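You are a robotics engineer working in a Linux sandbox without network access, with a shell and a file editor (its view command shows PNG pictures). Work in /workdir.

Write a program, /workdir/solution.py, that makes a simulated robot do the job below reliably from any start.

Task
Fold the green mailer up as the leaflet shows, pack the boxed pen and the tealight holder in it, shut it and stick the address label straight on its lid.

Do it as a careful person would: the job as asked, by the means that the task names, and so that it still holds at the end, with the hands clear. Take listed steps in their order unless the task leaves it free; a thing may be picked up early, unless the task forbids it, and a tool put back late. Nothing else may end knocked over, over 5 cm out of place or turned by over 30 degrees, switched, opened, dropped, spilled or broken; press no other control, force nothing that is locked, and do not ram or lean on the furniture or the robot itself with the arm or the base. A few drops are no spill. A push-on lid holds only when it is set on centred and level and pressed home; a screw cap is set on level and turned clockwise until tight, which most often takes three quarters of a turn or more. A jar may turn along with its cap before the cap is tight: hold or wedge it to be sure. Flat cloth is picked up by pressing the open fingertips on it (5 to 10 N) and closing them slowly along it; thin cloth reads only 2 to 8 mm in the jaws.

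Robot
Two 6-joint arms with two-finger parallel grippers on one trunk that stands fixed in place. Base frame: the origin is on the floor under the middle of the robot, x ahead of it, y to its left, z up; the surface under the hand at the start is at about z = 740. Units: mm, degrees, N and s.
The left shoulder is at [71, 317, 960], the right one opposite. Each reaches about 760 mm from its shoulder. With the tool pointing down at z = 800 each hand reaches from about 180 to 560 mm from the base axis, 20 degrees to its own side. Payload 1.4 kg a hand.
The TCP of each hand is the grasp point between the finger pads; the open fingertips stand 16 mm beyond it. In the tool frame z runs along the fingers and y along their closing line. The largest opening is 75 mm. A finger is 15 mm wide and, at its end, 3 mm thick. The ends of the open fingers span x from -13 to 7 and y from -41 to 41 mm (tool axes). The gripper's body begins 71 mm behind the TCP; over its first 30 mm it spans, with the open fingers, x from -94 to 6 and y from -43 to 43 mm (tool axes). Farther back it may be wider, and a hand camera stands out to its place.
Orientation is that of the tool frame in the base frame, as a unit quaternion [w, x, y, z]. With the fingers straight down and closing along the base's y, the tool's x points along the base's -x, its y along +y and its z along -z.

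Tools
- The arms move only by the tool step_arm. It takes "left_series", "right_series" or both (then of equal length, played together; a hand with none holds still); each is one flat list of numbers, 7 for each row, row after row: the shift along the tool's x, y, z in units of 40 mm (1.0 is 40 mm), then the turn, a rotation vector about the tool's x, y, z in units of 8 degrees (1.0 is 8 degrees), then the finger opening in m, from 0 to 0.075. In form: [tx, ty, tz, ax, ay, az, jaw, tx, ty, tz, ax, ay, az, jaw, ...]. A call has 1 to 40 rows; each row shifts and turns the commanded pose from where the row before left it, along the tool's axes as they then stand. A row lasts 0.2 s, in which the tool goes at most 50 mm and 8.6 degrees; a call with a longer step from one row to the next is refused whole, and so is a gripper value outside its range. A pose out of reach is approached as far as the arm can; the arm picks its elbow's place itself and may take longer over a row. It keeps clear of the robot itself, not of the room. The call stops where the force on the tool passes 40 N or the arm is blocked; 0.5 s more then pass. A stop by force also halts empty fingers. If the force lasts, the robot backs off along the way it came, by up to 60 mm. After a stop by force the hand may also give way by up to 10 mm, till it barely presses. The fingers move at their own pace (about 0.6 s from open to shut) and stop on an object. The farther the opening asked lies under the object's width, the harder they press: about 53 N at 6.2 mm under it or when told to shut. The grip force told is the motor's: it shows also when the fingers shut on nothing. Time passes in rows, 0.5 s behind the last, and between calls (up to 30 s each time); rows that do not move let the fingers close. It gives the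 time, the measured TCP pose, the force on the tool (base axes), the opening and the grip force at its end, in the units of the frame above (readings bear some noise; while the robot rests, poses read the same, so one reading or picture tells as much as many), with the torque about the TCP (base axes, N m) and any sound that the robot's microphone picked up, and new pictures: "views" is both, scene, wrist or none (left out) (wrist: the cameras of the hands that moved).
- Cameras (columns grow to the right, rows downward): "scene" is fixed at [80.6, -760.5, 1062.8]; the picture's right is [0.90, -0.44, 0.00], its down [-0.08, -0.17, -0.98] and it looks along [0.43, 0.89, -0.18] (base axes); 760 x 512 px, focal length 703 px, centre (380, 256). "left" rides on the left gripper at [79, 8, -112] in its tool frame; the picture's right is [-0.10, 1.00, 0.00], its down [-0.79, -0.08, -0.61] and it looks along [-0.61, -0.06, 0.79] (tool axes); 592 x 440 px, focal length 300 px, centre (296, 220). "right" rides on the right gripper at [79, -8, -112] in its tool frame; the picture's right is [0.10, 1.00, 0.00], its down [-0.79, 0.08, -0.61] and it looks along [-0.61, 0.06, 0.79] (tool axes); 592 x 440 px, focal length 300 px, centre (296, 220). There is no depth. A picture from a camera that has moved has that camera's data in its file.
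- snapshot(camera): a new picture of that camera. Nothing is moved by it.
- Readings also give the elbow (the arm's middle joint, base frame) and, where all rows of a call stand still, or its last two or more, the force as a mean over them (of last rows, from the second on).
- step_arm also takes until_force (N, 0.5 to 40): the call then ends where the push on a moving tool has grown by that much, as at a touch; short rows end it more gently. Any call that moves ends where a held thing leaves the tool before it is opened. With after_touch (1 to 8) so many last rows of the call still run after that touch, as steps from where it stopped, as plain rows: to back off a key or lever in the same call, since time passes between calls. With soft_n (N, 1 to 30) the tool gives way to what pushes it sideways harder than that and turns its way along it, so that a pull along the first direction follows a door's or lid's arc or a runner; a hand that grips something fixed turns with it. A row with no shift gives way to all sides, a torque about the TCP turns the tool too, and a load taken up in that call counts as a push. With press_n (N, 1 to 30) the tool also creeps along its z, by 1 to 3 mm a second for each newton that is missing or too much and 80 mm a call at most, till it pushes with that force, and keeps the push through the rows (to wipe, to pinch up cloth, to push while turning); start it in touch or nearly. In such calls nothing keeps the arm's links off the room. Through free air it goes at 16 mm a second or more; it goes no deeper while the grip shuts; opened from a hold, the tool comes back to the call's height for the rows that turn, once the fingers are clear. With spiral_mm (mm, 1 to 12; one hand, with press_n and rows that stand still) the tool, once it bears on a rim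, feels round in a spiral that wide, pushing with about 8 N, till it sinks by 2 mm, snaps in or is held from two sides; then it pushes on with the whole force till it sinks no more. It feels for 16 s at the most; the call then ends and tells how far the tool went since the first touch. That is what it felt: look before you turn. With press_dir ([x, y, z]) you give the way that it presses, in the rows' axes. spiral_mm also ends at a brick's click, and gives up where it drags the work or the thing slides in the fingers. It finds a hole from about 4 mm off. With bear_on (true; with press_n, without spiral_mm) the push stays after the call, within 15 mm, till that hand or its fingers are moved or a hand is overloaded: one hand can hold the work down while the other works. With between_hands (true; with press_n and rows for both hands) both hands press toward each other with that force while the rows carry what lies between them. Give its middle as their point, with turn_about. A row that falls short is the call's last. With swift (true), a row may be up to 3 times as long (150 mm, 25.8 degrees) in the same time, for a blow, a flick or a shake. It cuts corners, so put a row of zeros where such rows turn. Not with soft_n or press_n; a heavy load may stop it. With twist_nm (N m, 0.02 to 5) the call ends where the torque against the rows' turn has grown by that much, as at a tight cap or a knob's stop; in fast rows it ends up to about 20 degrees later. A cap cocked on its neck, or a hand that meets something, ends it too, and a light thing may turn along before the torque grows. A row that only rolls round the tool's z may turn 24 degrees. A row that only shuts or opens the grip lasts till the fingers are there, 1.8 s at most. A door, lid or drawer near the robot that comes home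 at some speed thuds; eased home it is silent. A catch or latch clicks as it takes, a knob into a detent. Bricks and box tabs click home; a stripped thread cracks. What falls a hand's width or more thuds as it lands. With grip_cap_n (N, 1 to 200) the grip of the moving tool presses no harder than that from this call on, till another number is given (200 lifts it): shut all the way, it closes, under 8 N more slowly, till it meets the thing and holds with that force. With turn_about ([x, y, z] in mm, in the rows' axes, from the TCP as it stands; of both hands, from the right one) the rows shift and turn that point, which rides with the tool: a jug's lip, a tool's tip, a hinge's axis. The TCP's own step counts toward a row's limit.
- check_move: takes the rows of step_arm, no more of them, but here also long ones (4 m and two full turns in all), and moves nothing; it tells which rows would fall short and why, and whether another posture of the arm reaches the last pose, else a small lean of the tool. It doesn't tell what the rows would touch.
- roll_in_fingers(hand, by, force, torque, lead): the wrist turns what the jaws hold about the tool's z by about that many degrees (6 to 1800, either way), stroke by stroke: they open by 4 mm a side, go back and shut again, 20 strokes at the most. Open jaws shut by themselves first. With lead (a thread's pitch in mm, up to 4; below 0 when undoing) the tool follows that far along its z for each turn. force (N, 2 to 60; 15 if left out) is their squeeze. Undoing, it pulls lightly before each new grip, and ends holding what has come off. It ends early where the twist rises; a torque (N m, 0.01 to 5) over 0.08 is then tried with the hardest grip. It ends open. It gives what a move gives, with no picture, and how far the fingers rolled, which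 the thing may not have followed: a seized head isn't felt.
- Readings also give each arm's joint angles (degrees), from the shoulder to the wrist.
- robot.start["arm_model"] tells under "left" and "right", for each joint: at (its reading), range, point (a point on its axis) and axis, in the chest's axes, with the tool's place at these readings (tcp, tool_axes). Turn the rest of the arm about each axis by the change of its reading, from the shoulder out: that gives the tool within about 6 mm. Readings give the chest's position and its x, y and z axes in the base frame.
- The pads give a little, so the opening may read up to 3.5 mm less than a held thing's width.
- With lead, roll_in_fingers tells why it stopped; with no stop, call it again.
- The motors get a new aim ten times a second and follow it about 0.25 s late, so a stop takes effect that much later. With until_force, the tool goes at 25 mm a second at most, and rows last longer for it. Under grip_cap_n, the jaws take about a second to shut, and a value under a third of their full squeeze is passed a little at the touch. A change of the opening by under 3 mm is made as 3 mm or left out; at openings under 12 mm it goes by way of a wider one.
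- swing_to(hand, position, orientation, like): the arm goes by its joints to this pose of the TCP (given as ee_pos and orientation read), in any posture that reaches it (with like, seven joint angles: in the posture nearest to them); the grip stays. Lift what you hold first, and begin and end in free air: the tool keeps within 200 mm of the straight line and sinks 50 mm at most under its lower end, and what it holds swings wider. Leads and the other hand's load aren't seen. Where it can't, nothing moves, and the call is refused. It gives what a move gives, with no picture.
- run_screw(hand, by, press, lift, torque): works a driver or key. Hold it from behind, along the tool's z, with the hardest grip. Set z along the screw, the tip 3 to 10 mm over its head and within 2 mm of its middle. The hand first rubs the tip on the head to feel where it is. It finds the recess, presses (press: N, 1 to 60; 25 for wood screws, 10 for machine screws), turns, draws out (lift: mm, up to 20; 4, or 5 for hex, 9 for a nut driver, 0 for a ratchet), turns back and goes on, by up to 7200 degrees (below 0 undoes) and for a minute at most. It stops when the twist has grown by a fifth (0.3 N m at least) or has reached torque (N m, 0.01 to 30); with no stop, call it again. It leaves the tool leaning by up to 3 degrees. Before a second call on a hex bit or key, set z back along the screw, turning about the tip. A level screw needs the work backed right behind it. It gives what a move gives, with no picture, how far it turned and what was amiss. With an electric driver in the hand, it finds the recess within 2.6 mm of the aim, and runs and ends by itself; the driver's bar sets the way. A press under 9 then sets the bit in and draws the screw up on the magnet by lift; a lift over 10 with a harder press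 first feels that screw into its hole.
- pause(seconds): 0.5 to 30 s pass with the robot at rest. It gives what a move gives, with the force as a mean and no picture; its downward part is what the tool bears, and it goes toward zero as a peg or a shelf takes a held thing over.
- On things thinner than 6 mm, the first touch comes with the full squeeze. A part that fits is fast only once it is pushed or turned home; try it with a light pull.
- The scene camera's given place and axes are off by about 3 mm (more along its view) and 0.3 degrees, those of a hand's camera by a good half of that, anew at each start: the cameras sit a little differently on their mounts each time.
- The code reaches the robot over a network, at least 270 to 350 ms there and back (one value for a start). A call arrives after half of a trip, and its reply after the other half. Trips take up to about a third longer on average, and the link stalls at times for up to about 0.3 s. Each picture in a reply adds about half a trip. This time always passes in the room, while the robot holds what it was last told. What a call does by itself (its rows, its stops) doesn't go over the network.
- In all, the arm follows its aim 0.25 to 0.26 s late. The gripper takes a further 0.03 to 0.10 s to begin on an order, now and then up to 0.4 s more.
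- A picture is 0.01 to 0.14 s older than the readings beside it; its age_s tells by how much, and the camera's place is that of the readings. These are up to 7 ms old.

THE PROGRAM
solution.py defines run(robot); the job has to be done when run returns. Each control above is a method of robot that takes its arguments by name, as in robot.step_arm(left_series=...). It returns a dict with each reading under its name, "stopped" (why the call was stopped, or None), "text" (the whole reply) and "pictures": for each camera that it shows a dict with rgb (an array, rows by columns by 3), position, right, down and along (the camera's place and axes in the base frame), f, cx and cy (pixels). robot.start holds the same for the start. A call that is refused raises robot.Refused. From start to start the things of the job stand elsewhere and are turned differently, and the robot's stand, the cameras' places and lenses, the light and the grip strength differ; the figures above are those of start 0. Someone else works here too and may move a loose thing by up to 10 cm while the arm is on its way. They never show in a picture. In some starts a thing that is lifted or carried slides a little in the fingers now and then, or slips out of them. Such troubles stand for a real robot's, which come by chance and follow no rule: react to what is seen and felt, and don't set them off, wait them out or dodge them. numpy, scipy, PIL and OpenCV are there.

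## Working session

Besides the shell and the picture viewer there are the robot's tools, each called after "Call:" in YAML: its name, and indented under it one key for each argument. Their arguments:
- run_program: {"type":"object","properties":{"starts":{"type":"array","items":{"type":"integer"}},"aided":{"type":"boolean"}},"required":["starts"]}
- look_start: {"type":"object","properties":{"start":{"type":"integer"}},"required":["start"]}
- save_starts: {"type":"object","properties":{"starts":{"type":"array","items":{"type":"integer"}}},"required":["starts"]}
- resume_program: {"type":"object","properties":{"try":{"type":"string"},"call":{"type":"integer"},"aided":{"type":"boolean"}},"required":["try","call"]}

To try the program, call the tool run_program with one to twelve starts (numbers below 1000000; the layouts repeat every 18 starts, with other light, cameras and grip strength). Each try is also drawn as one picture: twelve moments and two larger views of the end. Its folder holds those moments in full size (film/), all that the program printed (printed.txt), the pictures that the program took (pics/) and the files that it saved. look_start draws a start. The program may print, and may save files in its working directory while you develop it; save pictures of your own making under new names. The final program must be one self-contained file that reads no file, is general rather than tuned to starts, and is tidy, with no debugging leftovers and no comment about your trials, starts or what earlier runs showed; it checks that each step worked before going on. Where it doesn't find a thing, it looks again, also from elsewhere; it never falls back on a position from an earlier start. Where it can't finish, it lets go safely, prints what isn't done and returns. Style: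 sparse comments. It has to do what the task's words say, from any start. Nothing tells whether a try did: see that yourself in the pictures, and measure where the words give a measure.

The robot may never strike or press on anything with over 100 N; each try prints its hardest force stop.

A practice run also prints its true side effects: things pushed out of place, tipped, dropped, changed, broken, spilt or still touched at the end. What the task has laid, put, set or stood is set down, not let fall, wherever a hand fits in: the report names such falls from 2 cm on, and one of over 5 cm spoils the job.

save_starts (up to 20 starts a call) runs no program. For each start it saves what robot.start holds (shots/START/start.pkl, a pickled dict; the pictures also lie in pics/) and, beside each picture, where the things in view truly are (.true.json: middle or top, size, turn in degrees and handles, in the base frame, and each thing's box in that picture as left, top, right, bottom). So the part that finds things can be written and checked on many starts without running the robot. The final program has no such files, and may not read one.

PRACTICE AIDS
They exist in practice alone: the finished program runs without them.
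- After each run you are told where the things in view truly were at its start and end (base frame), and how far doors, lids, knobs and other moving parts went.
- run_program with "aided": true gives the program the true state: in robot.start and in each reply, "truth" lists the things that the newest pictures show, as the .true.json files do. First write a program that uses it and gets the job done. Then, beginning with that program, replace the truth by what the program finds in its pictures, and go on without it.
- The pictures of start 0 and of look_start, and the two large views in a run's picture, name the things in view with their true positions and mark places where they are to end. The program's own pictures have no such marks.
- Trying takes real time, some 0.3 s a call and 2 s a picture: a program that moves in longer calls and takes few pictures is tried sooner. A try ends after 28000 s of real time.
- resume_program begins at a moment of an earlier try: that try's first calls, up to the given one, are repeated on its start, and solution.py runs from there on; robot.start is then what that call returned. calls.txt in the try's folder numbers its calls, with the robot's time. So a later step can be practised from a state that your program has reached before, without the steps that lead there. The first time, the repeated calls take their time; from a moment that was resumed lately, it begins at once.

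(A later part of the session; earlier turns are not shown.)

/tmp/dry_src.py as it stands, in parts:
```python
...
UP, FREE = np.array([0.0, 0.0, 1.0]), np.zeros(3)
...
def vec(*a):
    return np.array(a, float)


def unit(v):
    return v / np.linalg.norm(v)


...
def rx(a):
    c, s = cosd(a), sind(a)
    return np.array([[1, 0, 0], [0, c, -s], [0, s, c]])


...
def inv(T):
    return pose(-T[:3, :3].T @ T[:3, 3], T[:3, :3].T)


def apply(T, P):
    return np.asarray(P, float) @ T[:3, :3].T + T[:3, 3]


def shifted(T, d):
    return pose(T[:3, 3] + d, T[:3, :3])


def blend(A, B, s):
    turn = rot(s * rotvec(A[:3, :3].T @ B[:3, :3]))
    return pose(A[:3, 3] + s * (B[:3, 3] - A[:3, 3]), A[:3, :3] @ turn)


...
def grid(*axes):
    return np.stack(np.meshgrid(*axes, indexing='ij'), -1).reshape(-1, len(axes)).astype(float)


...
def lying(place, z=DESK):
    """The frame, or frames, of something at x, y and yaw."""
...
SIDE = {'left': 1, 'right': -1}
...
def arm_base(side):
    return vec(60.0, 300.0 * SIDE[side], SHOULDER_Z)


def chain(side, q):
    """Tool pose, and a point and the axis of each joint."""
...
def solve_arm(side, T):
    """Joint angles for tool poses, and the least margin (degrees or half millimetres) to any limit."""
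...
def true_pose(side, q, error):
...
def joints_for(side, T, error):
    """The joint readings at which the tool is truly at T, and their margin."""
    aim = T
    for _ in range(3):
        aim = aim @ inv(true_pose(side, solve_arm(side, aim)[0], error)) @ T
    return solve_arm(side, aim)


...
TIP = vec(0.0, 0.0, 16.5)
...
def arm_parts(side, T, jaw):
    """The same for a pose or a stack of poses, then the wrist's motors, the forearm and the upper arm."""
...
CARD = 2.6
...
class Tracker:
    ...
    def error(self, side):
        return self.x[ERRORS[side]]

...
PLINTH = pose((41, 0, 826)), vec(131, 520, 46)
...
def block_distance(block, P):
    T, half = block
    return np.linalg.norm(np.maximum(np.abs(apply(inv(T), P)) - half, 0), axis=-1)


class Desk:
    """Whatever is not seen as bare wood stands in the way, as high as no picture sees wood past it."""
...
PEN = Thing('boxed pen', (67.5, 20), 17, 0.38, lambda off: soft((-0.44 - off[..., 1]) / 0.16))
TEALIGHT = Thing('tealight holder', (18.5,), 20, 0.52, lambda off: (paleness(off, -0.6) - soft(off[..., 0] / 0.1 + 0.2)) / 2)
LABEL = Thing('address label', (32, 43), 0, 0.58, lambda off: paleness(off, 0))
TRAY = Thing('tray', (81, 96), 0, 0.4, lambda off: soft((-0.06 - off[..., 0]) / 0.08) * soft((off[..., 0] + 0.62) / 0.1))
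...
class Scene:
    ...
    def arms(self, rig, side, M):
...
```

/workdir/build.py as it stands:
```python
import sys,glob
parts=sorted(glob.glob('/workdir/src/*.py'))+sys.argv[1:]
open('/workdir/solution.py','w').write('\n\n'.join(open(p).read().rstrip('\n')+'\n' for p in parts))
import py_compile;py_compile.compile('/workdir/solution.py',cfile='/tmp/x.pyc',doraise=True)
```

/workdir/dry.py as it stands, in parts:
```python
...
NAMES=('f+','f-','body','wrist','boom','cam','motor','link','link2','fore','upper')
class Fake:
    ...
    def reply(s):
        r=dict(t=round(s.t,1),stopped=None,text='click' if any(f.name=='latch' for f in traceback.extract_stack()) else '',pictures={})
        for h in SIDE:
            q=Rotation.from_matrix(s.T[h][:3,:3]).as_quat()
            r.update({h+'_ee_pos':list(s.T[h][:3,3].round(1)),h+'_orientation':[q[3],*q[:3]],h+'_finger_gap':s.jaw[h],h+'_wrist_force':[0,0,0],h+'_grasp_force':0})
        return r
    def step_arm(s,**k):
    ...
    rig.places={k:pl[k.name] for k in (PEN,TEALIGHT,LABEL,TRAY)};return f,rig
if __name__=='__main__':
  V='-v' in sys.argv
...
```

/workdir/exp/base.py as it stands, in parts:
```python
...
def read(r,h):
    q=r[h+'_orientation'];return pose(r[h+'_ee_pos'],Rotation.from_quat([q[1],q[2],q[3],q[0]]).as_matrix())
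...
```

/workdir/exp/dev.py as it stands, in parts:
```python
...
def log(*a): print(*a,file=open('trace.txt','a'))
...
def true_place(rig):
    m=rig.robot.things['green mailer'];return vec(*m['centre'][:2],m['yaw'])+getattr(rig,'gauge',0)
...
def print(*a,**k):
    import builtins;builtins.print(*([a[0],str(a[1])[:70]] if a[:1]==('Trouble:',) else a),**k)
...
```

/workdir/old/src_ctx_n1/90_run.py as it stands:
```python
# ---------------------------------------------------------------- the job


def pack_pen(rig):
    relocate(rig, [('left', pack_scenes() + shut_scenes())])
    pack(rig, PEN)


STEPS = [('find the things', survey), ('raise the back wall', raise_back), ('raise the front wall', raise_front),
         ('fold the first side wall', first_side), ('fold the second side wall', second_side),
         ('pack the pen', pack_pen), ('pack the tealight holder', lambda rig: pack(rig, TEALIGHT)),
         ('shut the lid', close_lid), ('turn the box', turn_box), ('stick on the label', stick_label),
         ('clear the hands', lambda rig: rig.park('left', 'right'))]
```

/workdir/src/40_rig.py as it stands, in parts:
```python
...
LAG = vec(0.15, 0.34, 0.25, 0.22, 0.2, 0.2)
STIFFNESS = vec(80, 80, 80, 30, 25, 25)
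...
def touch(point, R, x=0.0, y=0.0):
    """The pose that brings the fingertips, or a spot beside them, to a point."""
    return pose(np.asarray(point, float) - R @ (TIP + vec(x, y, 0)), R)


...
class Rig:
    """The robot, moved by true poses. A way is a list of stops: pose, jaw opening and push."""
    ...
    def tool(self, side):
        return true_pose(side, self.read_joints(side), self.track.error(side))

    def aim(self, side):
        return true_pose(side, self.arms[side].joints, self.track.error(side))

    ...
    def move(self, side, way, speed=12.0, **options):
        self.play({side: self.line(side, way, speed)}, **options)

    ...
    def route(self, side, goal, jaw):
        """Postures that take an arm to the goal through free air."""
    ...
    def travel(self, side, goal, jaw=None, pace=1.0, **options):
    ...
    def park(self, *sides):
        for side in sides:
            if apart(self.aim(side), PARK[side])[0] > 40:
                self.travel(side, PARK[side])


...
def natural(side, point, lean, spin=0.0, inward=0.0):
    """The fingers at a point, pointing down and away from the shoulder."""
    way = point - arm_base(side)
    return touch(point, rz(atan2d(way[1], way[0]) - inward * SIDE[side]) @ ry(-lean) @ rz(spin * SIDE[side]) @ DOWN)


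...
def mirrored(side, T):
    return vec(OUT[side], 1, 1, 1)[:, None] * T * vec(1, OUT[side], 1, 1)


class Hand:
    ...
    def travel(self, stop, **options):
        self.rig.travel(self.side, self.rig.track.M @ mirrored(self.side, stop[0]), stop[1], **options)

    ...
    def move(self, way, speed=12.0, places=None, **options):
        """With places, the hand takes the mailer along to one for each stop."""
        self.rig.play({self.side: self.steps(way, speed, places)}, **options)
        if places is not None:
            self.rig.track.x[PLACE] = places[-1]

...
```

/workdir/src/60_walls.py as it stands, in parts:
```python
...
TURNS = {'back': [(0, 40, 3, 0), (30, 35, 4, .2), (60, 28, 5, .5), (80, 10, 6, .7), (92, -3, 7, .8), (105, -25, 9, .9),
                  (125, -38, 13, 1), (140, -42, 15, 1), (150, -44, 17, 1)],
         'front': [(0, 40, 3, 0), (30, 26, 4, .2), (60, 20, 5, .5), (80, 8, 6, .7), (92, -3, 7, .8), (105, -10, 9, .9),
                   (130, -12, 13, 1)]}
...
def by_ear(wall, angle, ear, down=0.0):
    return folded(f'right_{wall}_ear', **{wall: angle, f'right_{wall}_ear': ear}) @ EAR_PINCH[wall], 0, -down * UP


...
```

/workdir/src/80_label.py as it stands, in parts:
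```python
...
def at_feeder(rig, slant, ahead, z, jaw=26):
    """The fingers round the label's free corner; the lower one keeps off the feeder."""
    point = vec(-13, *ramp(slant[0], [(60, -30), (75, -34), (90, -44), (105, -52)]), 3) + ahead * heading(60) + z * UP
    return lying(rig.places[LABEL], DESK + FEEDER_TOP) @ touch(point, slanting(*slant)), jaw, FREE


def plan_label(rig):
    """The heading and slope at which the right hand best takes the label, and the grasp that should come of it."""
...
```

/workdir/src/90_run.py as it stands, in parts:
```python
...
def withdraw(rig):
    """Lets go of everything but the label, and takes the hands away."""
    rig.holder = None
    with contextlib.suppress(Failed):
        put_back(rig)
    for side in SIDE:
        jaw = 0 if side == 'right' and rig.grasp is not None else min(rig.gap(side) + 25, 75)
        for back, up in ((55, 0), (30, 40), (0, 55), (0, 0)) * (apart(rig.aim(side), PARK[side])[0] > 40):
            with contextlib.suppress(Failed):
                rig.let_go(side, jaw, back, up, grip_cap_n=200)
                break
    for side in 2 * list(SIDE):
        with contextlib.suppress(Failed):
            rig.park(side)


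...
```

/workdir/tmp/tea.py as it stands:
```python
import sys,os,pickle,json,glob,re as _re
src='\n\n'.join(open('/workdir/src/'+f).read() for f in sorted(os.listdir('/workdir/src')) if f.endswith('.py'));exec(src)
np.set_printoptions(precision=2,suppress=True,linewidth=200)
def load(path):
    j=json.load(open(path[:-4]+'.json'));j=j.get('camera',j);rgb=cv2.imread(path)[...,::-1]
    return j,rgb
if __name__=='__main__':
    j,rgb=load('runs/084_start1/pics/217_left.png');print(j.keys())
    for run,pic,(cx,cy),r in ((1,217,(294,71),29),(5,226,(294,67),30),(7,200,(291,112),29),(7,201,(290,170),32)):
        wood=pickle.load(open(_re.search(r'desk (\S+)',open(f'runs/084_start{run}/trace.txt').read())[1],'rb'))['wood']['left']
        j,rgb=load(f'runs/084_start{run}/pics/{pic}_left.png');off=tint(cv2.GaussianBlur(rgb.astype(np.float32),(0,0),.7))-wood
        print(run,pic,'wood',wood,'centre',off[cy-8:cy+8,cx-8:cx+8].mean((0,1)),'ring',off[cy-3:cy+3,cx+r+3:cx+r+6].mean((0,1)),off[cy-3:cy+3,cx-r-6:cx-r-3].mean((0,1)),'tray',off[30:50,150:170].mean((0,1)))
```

View /tmp/m.png

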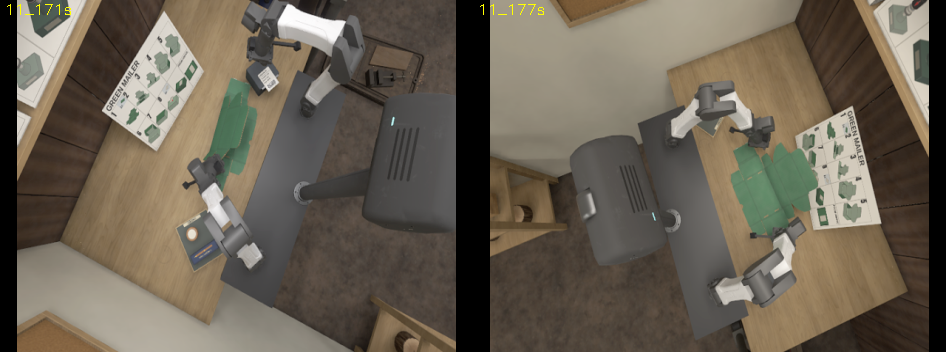

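```bash
cd /workdir && grep -h "stopped in" runs/090_start{1,8}/trace.txt | cut -c1-300; grep -h "plan" runs/090_start1/trace.txt; cat > /tmp/t2.py <<'E'
import sys
sys.argv=['x']
exec(open('/workdir/dry.py').read().split("if __name__")[0])
np.set_printoptions(precision=1)
def jac(side,T):
    q=solve_arm(side,T)[0];T,p,a=chain(side,q)
    return q,np.c_[np.cross(a,T[:3,3]-p)/1000,a].T
def noise(side,T):
    q,J=jac(side,T);tau=np.radians(LAG)*STIFFNESS
    A=np.linalg.inv(J.T)[:3]
    C=(J/STIFFNESS)@J.T
    return q,max(np.linalg.norm(A@(tau*s)) for s in grid(*[[-1,1]]*6)),np.linalg.eigvalsh(C[:3,:3])*1000
for a,e,_,_ in TURNS['back'][3:]:
    print(a,*noise('left',lying((385,-79,-69))@mirrored('left',by_ear('back',a,e)[0])))
for u in (-205,-145,-70):
  for l,i in ((18,0),(28,20),(18,-40)):
    print(u,l,i,*noise('left',natural('left',apply(lying((430,-30,-85)),(u,15,3)),l,0,i)))
E
python3 /tmp/t2.py
```

```text
  ! 49 stopped in row 14 (left hand): the force on the tool passed its limit at 40 N (the readings are from after the stop); the commande FL [-3.8, 2.3, 1.4] FR [-0.2, -0.4, -0.2]
TROUBLE @49 stopped in row 14 (left hand): the force on the tool passed  raise_back:1502 turn_wall:1476 move:1117 play:973
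  ! 46 stopped in row 18 (left hand): the force on the tool passed its limit at 40 N (the readings are from after the stop); the commande FL [0.4, -0.4, -0.2] FR [-1.5, -1.1, 0.0]
TROUBLE @46 stopped in row 18 (left hand): the force on the tool passed  raise_front:1515 drag:1345 play:973
   plan plan_wall:1438 left 3.3 287,0,-72
   plan plan_wall:1439 left 7.6 413,-93,-68
   plan plan_wall:1438 right 4.5 273,-13,-102
   plan plan_wall:1439 right 13.2 474,-14,-120
80 [-20.8  29.3 142.5 -45.3 -37.2 -12.9] 3.668660869835117 [0.5 3.  6. ]
92 [-20.   29.6 141.6 -42.2 -43.8 -31.6] 3.67956098715279 [0.5 2.9 5.9]
105 [-19.3  29.  129.1 -10.1 -50.8 -67.3] 3.715222573581719 [0.6 3.  5.9]
125 [-26.2  23.9 130.7  -4.1 -38.  -85.9] 3.573616750802111 [0.6 3.1 6.4]
140 [-33.7  20.6 138.1 -13.5 -24.3 -89.8] 3.486868758024571 [0.5 3.1 6.8]
150 [-39.3  20.6 142.7 -21.4 -14.2 -91.9] 3.604200600935369 [0.4 3.1 6.9]
-205 18 0 [-18.7  34.6 113.6  13.8  -0.    0. ] 3.4978558595855147 [0.9 3.  6. ]
-205 28 20 [-16.1  30.3 124.7  -1.1 -10.4 -20.3] 3.3966129167272827 [0.6 3.  6.4]
-205 18 -40 [-20.2  35.8 110.9  19.6  11.8  40. ] 3.596476621791304 [0.9 3.  6. ]
-145 18 0 [-26.3  39.1 105.3  17.6  -0.    0. ] 3.6689758562703396 [1.  3.3 6.1]
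-145 28 20 [-23.9  34.4 117.    2.4 -10.3 -20.1] 3.4786537690616712 [0.7 3.3 6.6]
-145 18 -40 [-27.7  40.3 102.5  23.5  11.8  39.9] 3.784485592901078 [1.  3.3 6. ]
-70 18 0 [-34.4  46.6  91.   24.4  -0.   -0. ] 4.121581181953192 [1.1 3.8 6.3]
-70 28 20 [-32.1  41.1 104.2   8.5 -10.2 -19.8] 3.725519807421131 [0.9 3.7 6.8]
-70 18 -40 [-35.6  48.1  87.7  30.4  11.7  39.8] 4.292906116507337 [1.2 3.8 6.2]
```

```bash
cd /workdir && sed -i 's/ \* (apart(rig.aim(side), PARK\[side\])\[0\] > 40):/ * bool(apart(rig.aim(side), PARK[side])[0] > 40):/' src/90_run.py && cat > exp/drag1.py <<'E'
def test(rig):
    side='right';log=lambda *a:print(*a,file=open('out.txt','a'))
    def trial(lean,roll,way,N=5,mu=0.9,jaw=0):
        p0=true_place(rig).copy();P=apply(lying(p0),(0,60,CARD+1))
        r=unit((P-arm_base(side))*vec(1,1,0));d={'out':r,'in':-r,'left':np.cross(UP,r),'right':-np.cross(UP,r)}[way]
        R=natural(side,P,lean)[:3,:3]@rx(roll)
        A,B=touch(P,R),touch(P+35*d,R)
        rig.travel(side,shifted(A,UP*15),jaw)
        rig.move(side,[(A,jaw,FREE),(A,jaw,-N*UP)],10)
        try:
            rig.move(side,[(blend(A,B,.2),jaw,N*(mu*d-UP)),(B,jaw,N*(mu*d-UP))],5)
            F=vec(*rig.reply[side+'_wrist_force']);e=apply(rig.tool(side),TIP)-apply(B,TIP)
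            rig.move(side,[(B,jaw,-N*UP),(B,jaw,FREE),(shifted(B,UP*15),jaw,FREE)])
        except Failed as x:
            log(lean,roll,way,'stop');rig.move(side,[(shifted(rig.aim(side),UP*15),jaw,FREE)]);return
        m=apply(lying(true_place(rig)),(0,60,0))-apply(lying(p0),(0,60,0))
        log(lean,roll,way,N,mu,'moved %.0f'%(m@d),'F along %.1f up %.1f'%(F@d,F[2]),'e %.0f'%(e@d))
    for lean in (18,0,35):
        for k,roll in enumerate((0,0,3,3,-3,-3,6,6,-6,-6,12,12)): trial(lean,roll,('left','right')[k%2])
    for N,mu in((5,.9),(3,.9),(3,1.3),(5,.5)):
        for way in('out','in'): trial(18,0,way,N,mu)
    rig.park(side)
    T=natural(side,vec(250,-300,850),0);rig.travel(side,T,0);a=rig.reply['right_ee_pos']
    r=rig.robot.step_arm(right_series=[.5,0,0,0,0,0,0]*8+[-.5,0,0,0,0,0,0]*8+[0]*14);log(a,r['right_ee_pos'],r['text'][:600])
    r=rig.robot.step_arm(right_series=[.5,0,0,0,0,0,0]*8);log(r['right_ee_pos'],r['text'][:400])
    r=rig.robot.step_arm(right_series=[-.5,0,0,0,0,0,0]*8);log(r['right_ee_pos'],r['text'][:400])
STEPS=STEPS[:1]+[('test',test)]
def attempt(rig,f): f(rig)
E
python3 build.py exp/dev.py exp/drag1.py
```

```text
(no output)
```

Call:
resume_program:
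  try: "090_start4"
  call: 25
  aided: true

```text
start 4: the program ran to its end; ended at 184 s after 48 calls; force stops 0; side effects: none; picture: runs/091_start4/film.png
truly, at the start (base frame, mm): green mailer middle [321.0, 66.0, 741.0], turned -67.0 degrees; boxed pen middle [326.0, 496.0, 758.0], turned -36.0 degrees; green mailer inside top [325.0, 67.0, 743.0], turned -67.0 degrees; tealight holder middle [287.0, 413.0, 759.0], turned -38.0 degrees; address label middle [301.0, -356.0, 815.0], turned -84.0 degrees; green mailer front wall middle [235.0, 30.0, 741.0], turned to 0.0 degrees (shut 90.0, open 0.0); green mailer right front ear middle [283.0, -82.0, 741.0], turned to -0.0 degrees (shut 90.0, open 0.0); green mailer left back ear middle [360.0, 213.0, 741.0], turned to 0.0 degrees (shut 90.0, open 0.0); green mailer left lid wing middle [449.0, 241.0, 741.0], turned to 0.0 degrees (shut 90.0, open 0.0); green mailer right outer wall middle [373.0, -57.0, 741.0], turned to -0.0 degrees (shut 90.0, open 0.0); green mailer left inner wall middle [241.0, 258.0, 741.0], turned to 0.0 degrees (shut 90.0, open 0.0); green mailer left wall top middle [255.0, 223.0, 741.0], turned to 0.0 degrees (shut 90.0, open 0.0); green mailer right wall top middle [387.0, -92.0, 741.0], turned to 0.0 degrees (shut 90.0, open 0.0); green mailer left outer wall middle [270.0, 188.0, 741.0], turned to -0.0 degrees (shut 90.0, open 0.0); green mailer left front ear middle [190.0, 142.0, 741.0], turned to -0.0 degrees (shut 90.0, open 0.0); green mailer back wall middle [408.0, 102.0, 741.0], turned to -0.0 degrees (shut 90.0, open 0.0)
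truly, at the end (base frame, mm): green mailer middle [331.0, 88.0, 741.0], turned -66.0 degrees; boxed pen middle [326.0, 496.0, 758.0], turned -36.0 degrees; green mailer inside top [335.0, 89.0, 743.0], turned -66.0 degrees; tealight holder middle [287.0, 413.0, 759.0], turned -38.0 degrees; address label middle [301.0, -356.0, 815.0], turned -84.0 degrees; green mailer back wall middle [417.0, 126.0, 742.0], turned to 0.0 degrees (shut 90.0, open 0.0); green mailer right back ear middle [465.0, 15.0, 742.0], turned to 0.0 degrees (shut 90.0, open 0.0); green mailer lid middle [501.0, 163.0, 742.0], turned to 0.0 degrees (shut 90.0, open 0.0); green mailer right outer wall middle [385.0, -34.0, 742.0], turned to 0.0 degrees (shut 90.0, open 0.0); green mailer left back ear middle [366.0, 236.0, 742.0], turned to 0.0 degrees (shut 90.0, open 0.0); green mailer front wall middle [246.0, 50.0, 742.0], turned to 0.0 degrees (shut 90.0, open 0.0); green mailer left outer wall middle [277.0, 209.0, 742.0], turned to 0.0 degrees (shut 90.0, open 0.0); green mailer right lid wing middle [547.0, 61.0, 742.0], turned to 0.1 degrees (shut 90.0, open 0.0); green mailer right wall top middle [401.0, -68.0, 742.0], turned to 0.0 degrees (shut 90.0, open 0.0); green mailer left lid wing middle [455.0, 266.0, 742.0], turned to 0.1 degrees (shut 90.0, open 0.0); green mailer right front ear middle [296.0, -60.0, 742.0], turned to 0.0 degrees (shut 90.0, open 0.0)
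truly, parts that move: green mailer front wall turns from 90 (shut) to 0 (open) degrees: 0 at the start, 0 to 0 on the way, 0 at the end; green mailer right front ear turns from 90 (shut) to 0 (open) degrees: -0 at the start, -0 to -0 on the way, 0 at the end; green mailer left back ear turns from 90 (shut) to 0 (open) degrees: 0 at the start, 0 to 0 on the way, 0 at the end; green mailer left lid wing turns from 90 (shut) to 0 (open) degrees: 0 at the start, 0 to 0.1 on the way, 0.1 at the end; green mailer right outer wall turns from 90 (shut) to 0 (open) degrees: -0 at the start, -0 to -0 on the way, 0 at the end; green mailer left inner wall turns from 90 (shut) to 0 (open) degrees: 0 at the start, 0 to 0 on the way, 0 at the end; green mailer left wall top turns from 90 (shut) to 0 (open) degrees: 0 at the start, 0 to 0 on the way, 0 at the end; green mailer right wall top turns from 90 (shut) to 0 (open) degrees: 0 at the start, 0 to 0 on the way, 0 at the end
ERROR in test @73 Failed('the right arm does not reach there') test:2359 trial:2348 travel:1059 route:1028
calls
```

```bash
cd /workdir && cat runs/091_start4/out.txt | cut -c1-260 | grep -v '^left_\|^right_\|^t:'
```

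```text
18 0 left 5 0.9 moved 17 F along -4.4 up 7.0 e 0
18 0 right 5 0.9 moved 21 F along -2.9 up 6.0 e 1
18 3 left 5 0.9 moved 23 F along -3.0 up 4.9 e 1
18 3 right 5 0.9 moved 20 F along -2.9 up 6.2 e 4
18 -3 left 5 0.9 moved 24 F along -0.8 up 5.7 e 4
18 -3 right 5 0.9 moved 22 F along -2.2 up 5.4 e 2
18 6 left 5 0.9 moved 20 F along -3.8 up 4.5 e 0
18 6 right 5 0.9 moved 20 F along -2.3 up 2.2 e 2
18 -6 left 5 0.9 moved 21 F along -3.2 up 4.9 e 2
18 -6 right 5 0.9 moved 19 F along -3.2 up 4.4 e -0
18 12 left 5 0.9 moved 23 F along -3.2 up 6.3 e 2
18 12 right 5 0.9 moved 20 F along -3.5 up 2.2 e 2
```

```bash
cd /workdir && cat tmp/lab.py; cat > /tmp/t3.py <<'E'
import sys
sys.argv=['x']
exec(open('/workdir/dry.py').read().split("if __name__")[0])
np.set_printoptions(precision=1)
def load(run,k):
    d=pickle.load(open('/workdir/runs/%s/state%d.pkl'%(run,k),'rb'));f=Fake();rig=f.rig=Rig(f);rig.__dict__.update(d['rig']);rig.track.__dict__.update(d['track'])
    TH={t.name:t for t in (PEN,TEALIGHT,LABEL,TRAY)};rig.places={TH[k]:v for k,v in d['places'].items()};rig.desk=Desk.__new__(Desk);rig.desk.__dict__.update(pickle.load(open(rig.deskfile,'rb')))
    for h in SIDE: rig.arms[h].__dict__.update(d['arms'][h]);f.T[h]=rig.arms[h].command.copy();f.jaw[h]=rig.arms[h].jaw
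    rig.reply=f.reply();return rig
if __name__=='__main__':
  for s in (1,2,4,6,8,11,13,15):
    rig=load('090_start%d'%s,1);o=[]
    for h in SIDE:
        T=natural(h,vec(280,150*SIDE[h],760),20);q=joints_for(h,T,rig.track.error(h))[0];o.append(apply(chain(h,q)[0],(0,0,-90))-apply(T,(0,0,-90)))
    print(s,*o)
  rig=load('090_start4',9);slant,g=plan_label(rig);print(slant)
  P=rig.route('right',at_feeder(rig,slant,-30,35)[0],26)
  for a,b in zip(P[:-1],P[1:]):
    for q in np.linspace(a,b,7):
        o=[]
        for T in (true_pose('right',q,rig.track.error('right')),chain('right',q)[0]):
            o.append(min(((block_distance(PLINTH,p[:,:3])-p[:,3]).min().round(),NAMES[i]) for i,p in enumerate(arm_parts('right',T,26))))
        print(q,T[:3,3],*o)
E
python3 /tmp/t3.py
```

```text
exec(open('tmp/tea.py').read().split("if __name__")[0])
def logged(run):
    f=open(f'runs/{run}/sees.pkl','rb');out=[]
    while True:
        try: out.append(pickle.load(f))
        except EOFError: return out
def rebuild(run,d):
    r=dict(d['reply']);r['pictures']={c:{**p,'rgb':cv2.imdecode(p['rgb'],1)} for c,p in r['pictures'].items()}
    class R: start=r
    rig=Rig(R);rig.track.__dict__.update(copy.deepcopy(d['track']));rig.places={t:d['places'][t.name] for t in (PEN,TEALIGHT,LABEL,TRAY)}
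    rig.desk=Desk.__new__(Desk);rig.desk.__dict__.update(pickle.load(open(_re.search(r'desk (\S+)',open(f'runs/{run}/trace.txt').read())[1],'rb')));rig.snap=lambda *a:rig.views();return rig
1 [ 1.8  1.8 -3.5] [-8.5 -0.5  2.7]
2 [-6.3 -9.7  2.4] [-2.3 -4.6  1.8]
4 [-2.7 -3.9  1.9] [-0.6  4.1  1.2]
6 [-0.2 -8.9 -1.9] [-4.  -2.8  1.7]
8 [-7.5 -2.2  1.8] [ 3.6  0.6 -1.1]
11 [-0.3  4.  -0.8] [-0.4  3.2  0.1]
13 [-2.5 -3.9  2.6] [-0.5 10.6  2.6]
15 [ 0.7 -3.9 -0.2] [-6.5  0.5  2.6]
[75. 45.]
[34.5 35.4 85.7 30.  11.1 19.2] [456.6  -5.8 870.3] (np.float64(42.0), 'upper') (np.float64(42.0), 'upper')
[34.3 29.9 95.2 32.5  2.  13.2] [424.7 -56.1 858.3] (np.float64(42.0), 'upper') (np.float64(42.0), 'upper')
[ 34.1  24.5 104.7  35.   -7.    7.2] [ 389.4 -108.   850.9] (np.float64(42.0), 'upper') (np.float64(42.0), 'upper')
[ 33.9  19.  114.1  37.5 -16.    1.2] [ 351.8 -160.3  848. ] (np.float64(42.0), 'upper') (np.float64(42.0), 'upper')
[ 33.7  13.6 123.6  40.1 -25.   -4.8] [ 313.1 -211.8  849.4] (np.float64(42.0), 'upper') (np.float64(42.0), 'upper')
[ 33.5   8.2 133.1  42.6 -34.  -10.8] [ 274.4 -261.6  854.7] (np.float64(42.0), 'upper') (np.float64(42.0), 'upper')
[ 33.2   2.7 142.6  45.1 -43.  -16.9] [ 236.8 -308.6  863.1] (np.float64(38.0), 'body') (np.float64(33.0), 'body')
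```

```bash
cd /workdir && wc -l src/*.py exp/*.py && ls
```

```text
   122 src/00_head.py
   142 src/10_kin.py
   109 src/20_card.py
   301 src/30_sight.py
    84 src/34_desk.py
    82 src/36_things.py
   278 src/40_rig.py
    88 src/45_plan.py
   125 src/50_look.py
   180 src/60_walls.py
   206 src/65_sides.py
   148 src/70_pack.py
   146 src/75_shut.py
   130 src/80_label.py
    52 src/90_run.py
    40 exp/base.py
    42 exp/collect.py
   115 exp/dev.py
    28 exp/drag1.py
    26 exp/e1.py
   261 exp/e2.py
    37 exp/e3.py
    12 exp/e4.py
    46 exp/e5.py
    19 exp/e6.py
    13 exp/lab1.py
    18 exp/t1.py
  2850 total
build.py
crop.py
dry.py
exp
mont.py
old
pics
runs
sees.py
sheet.py
shots
solution.py
src
start0
tmp
tr.py
```

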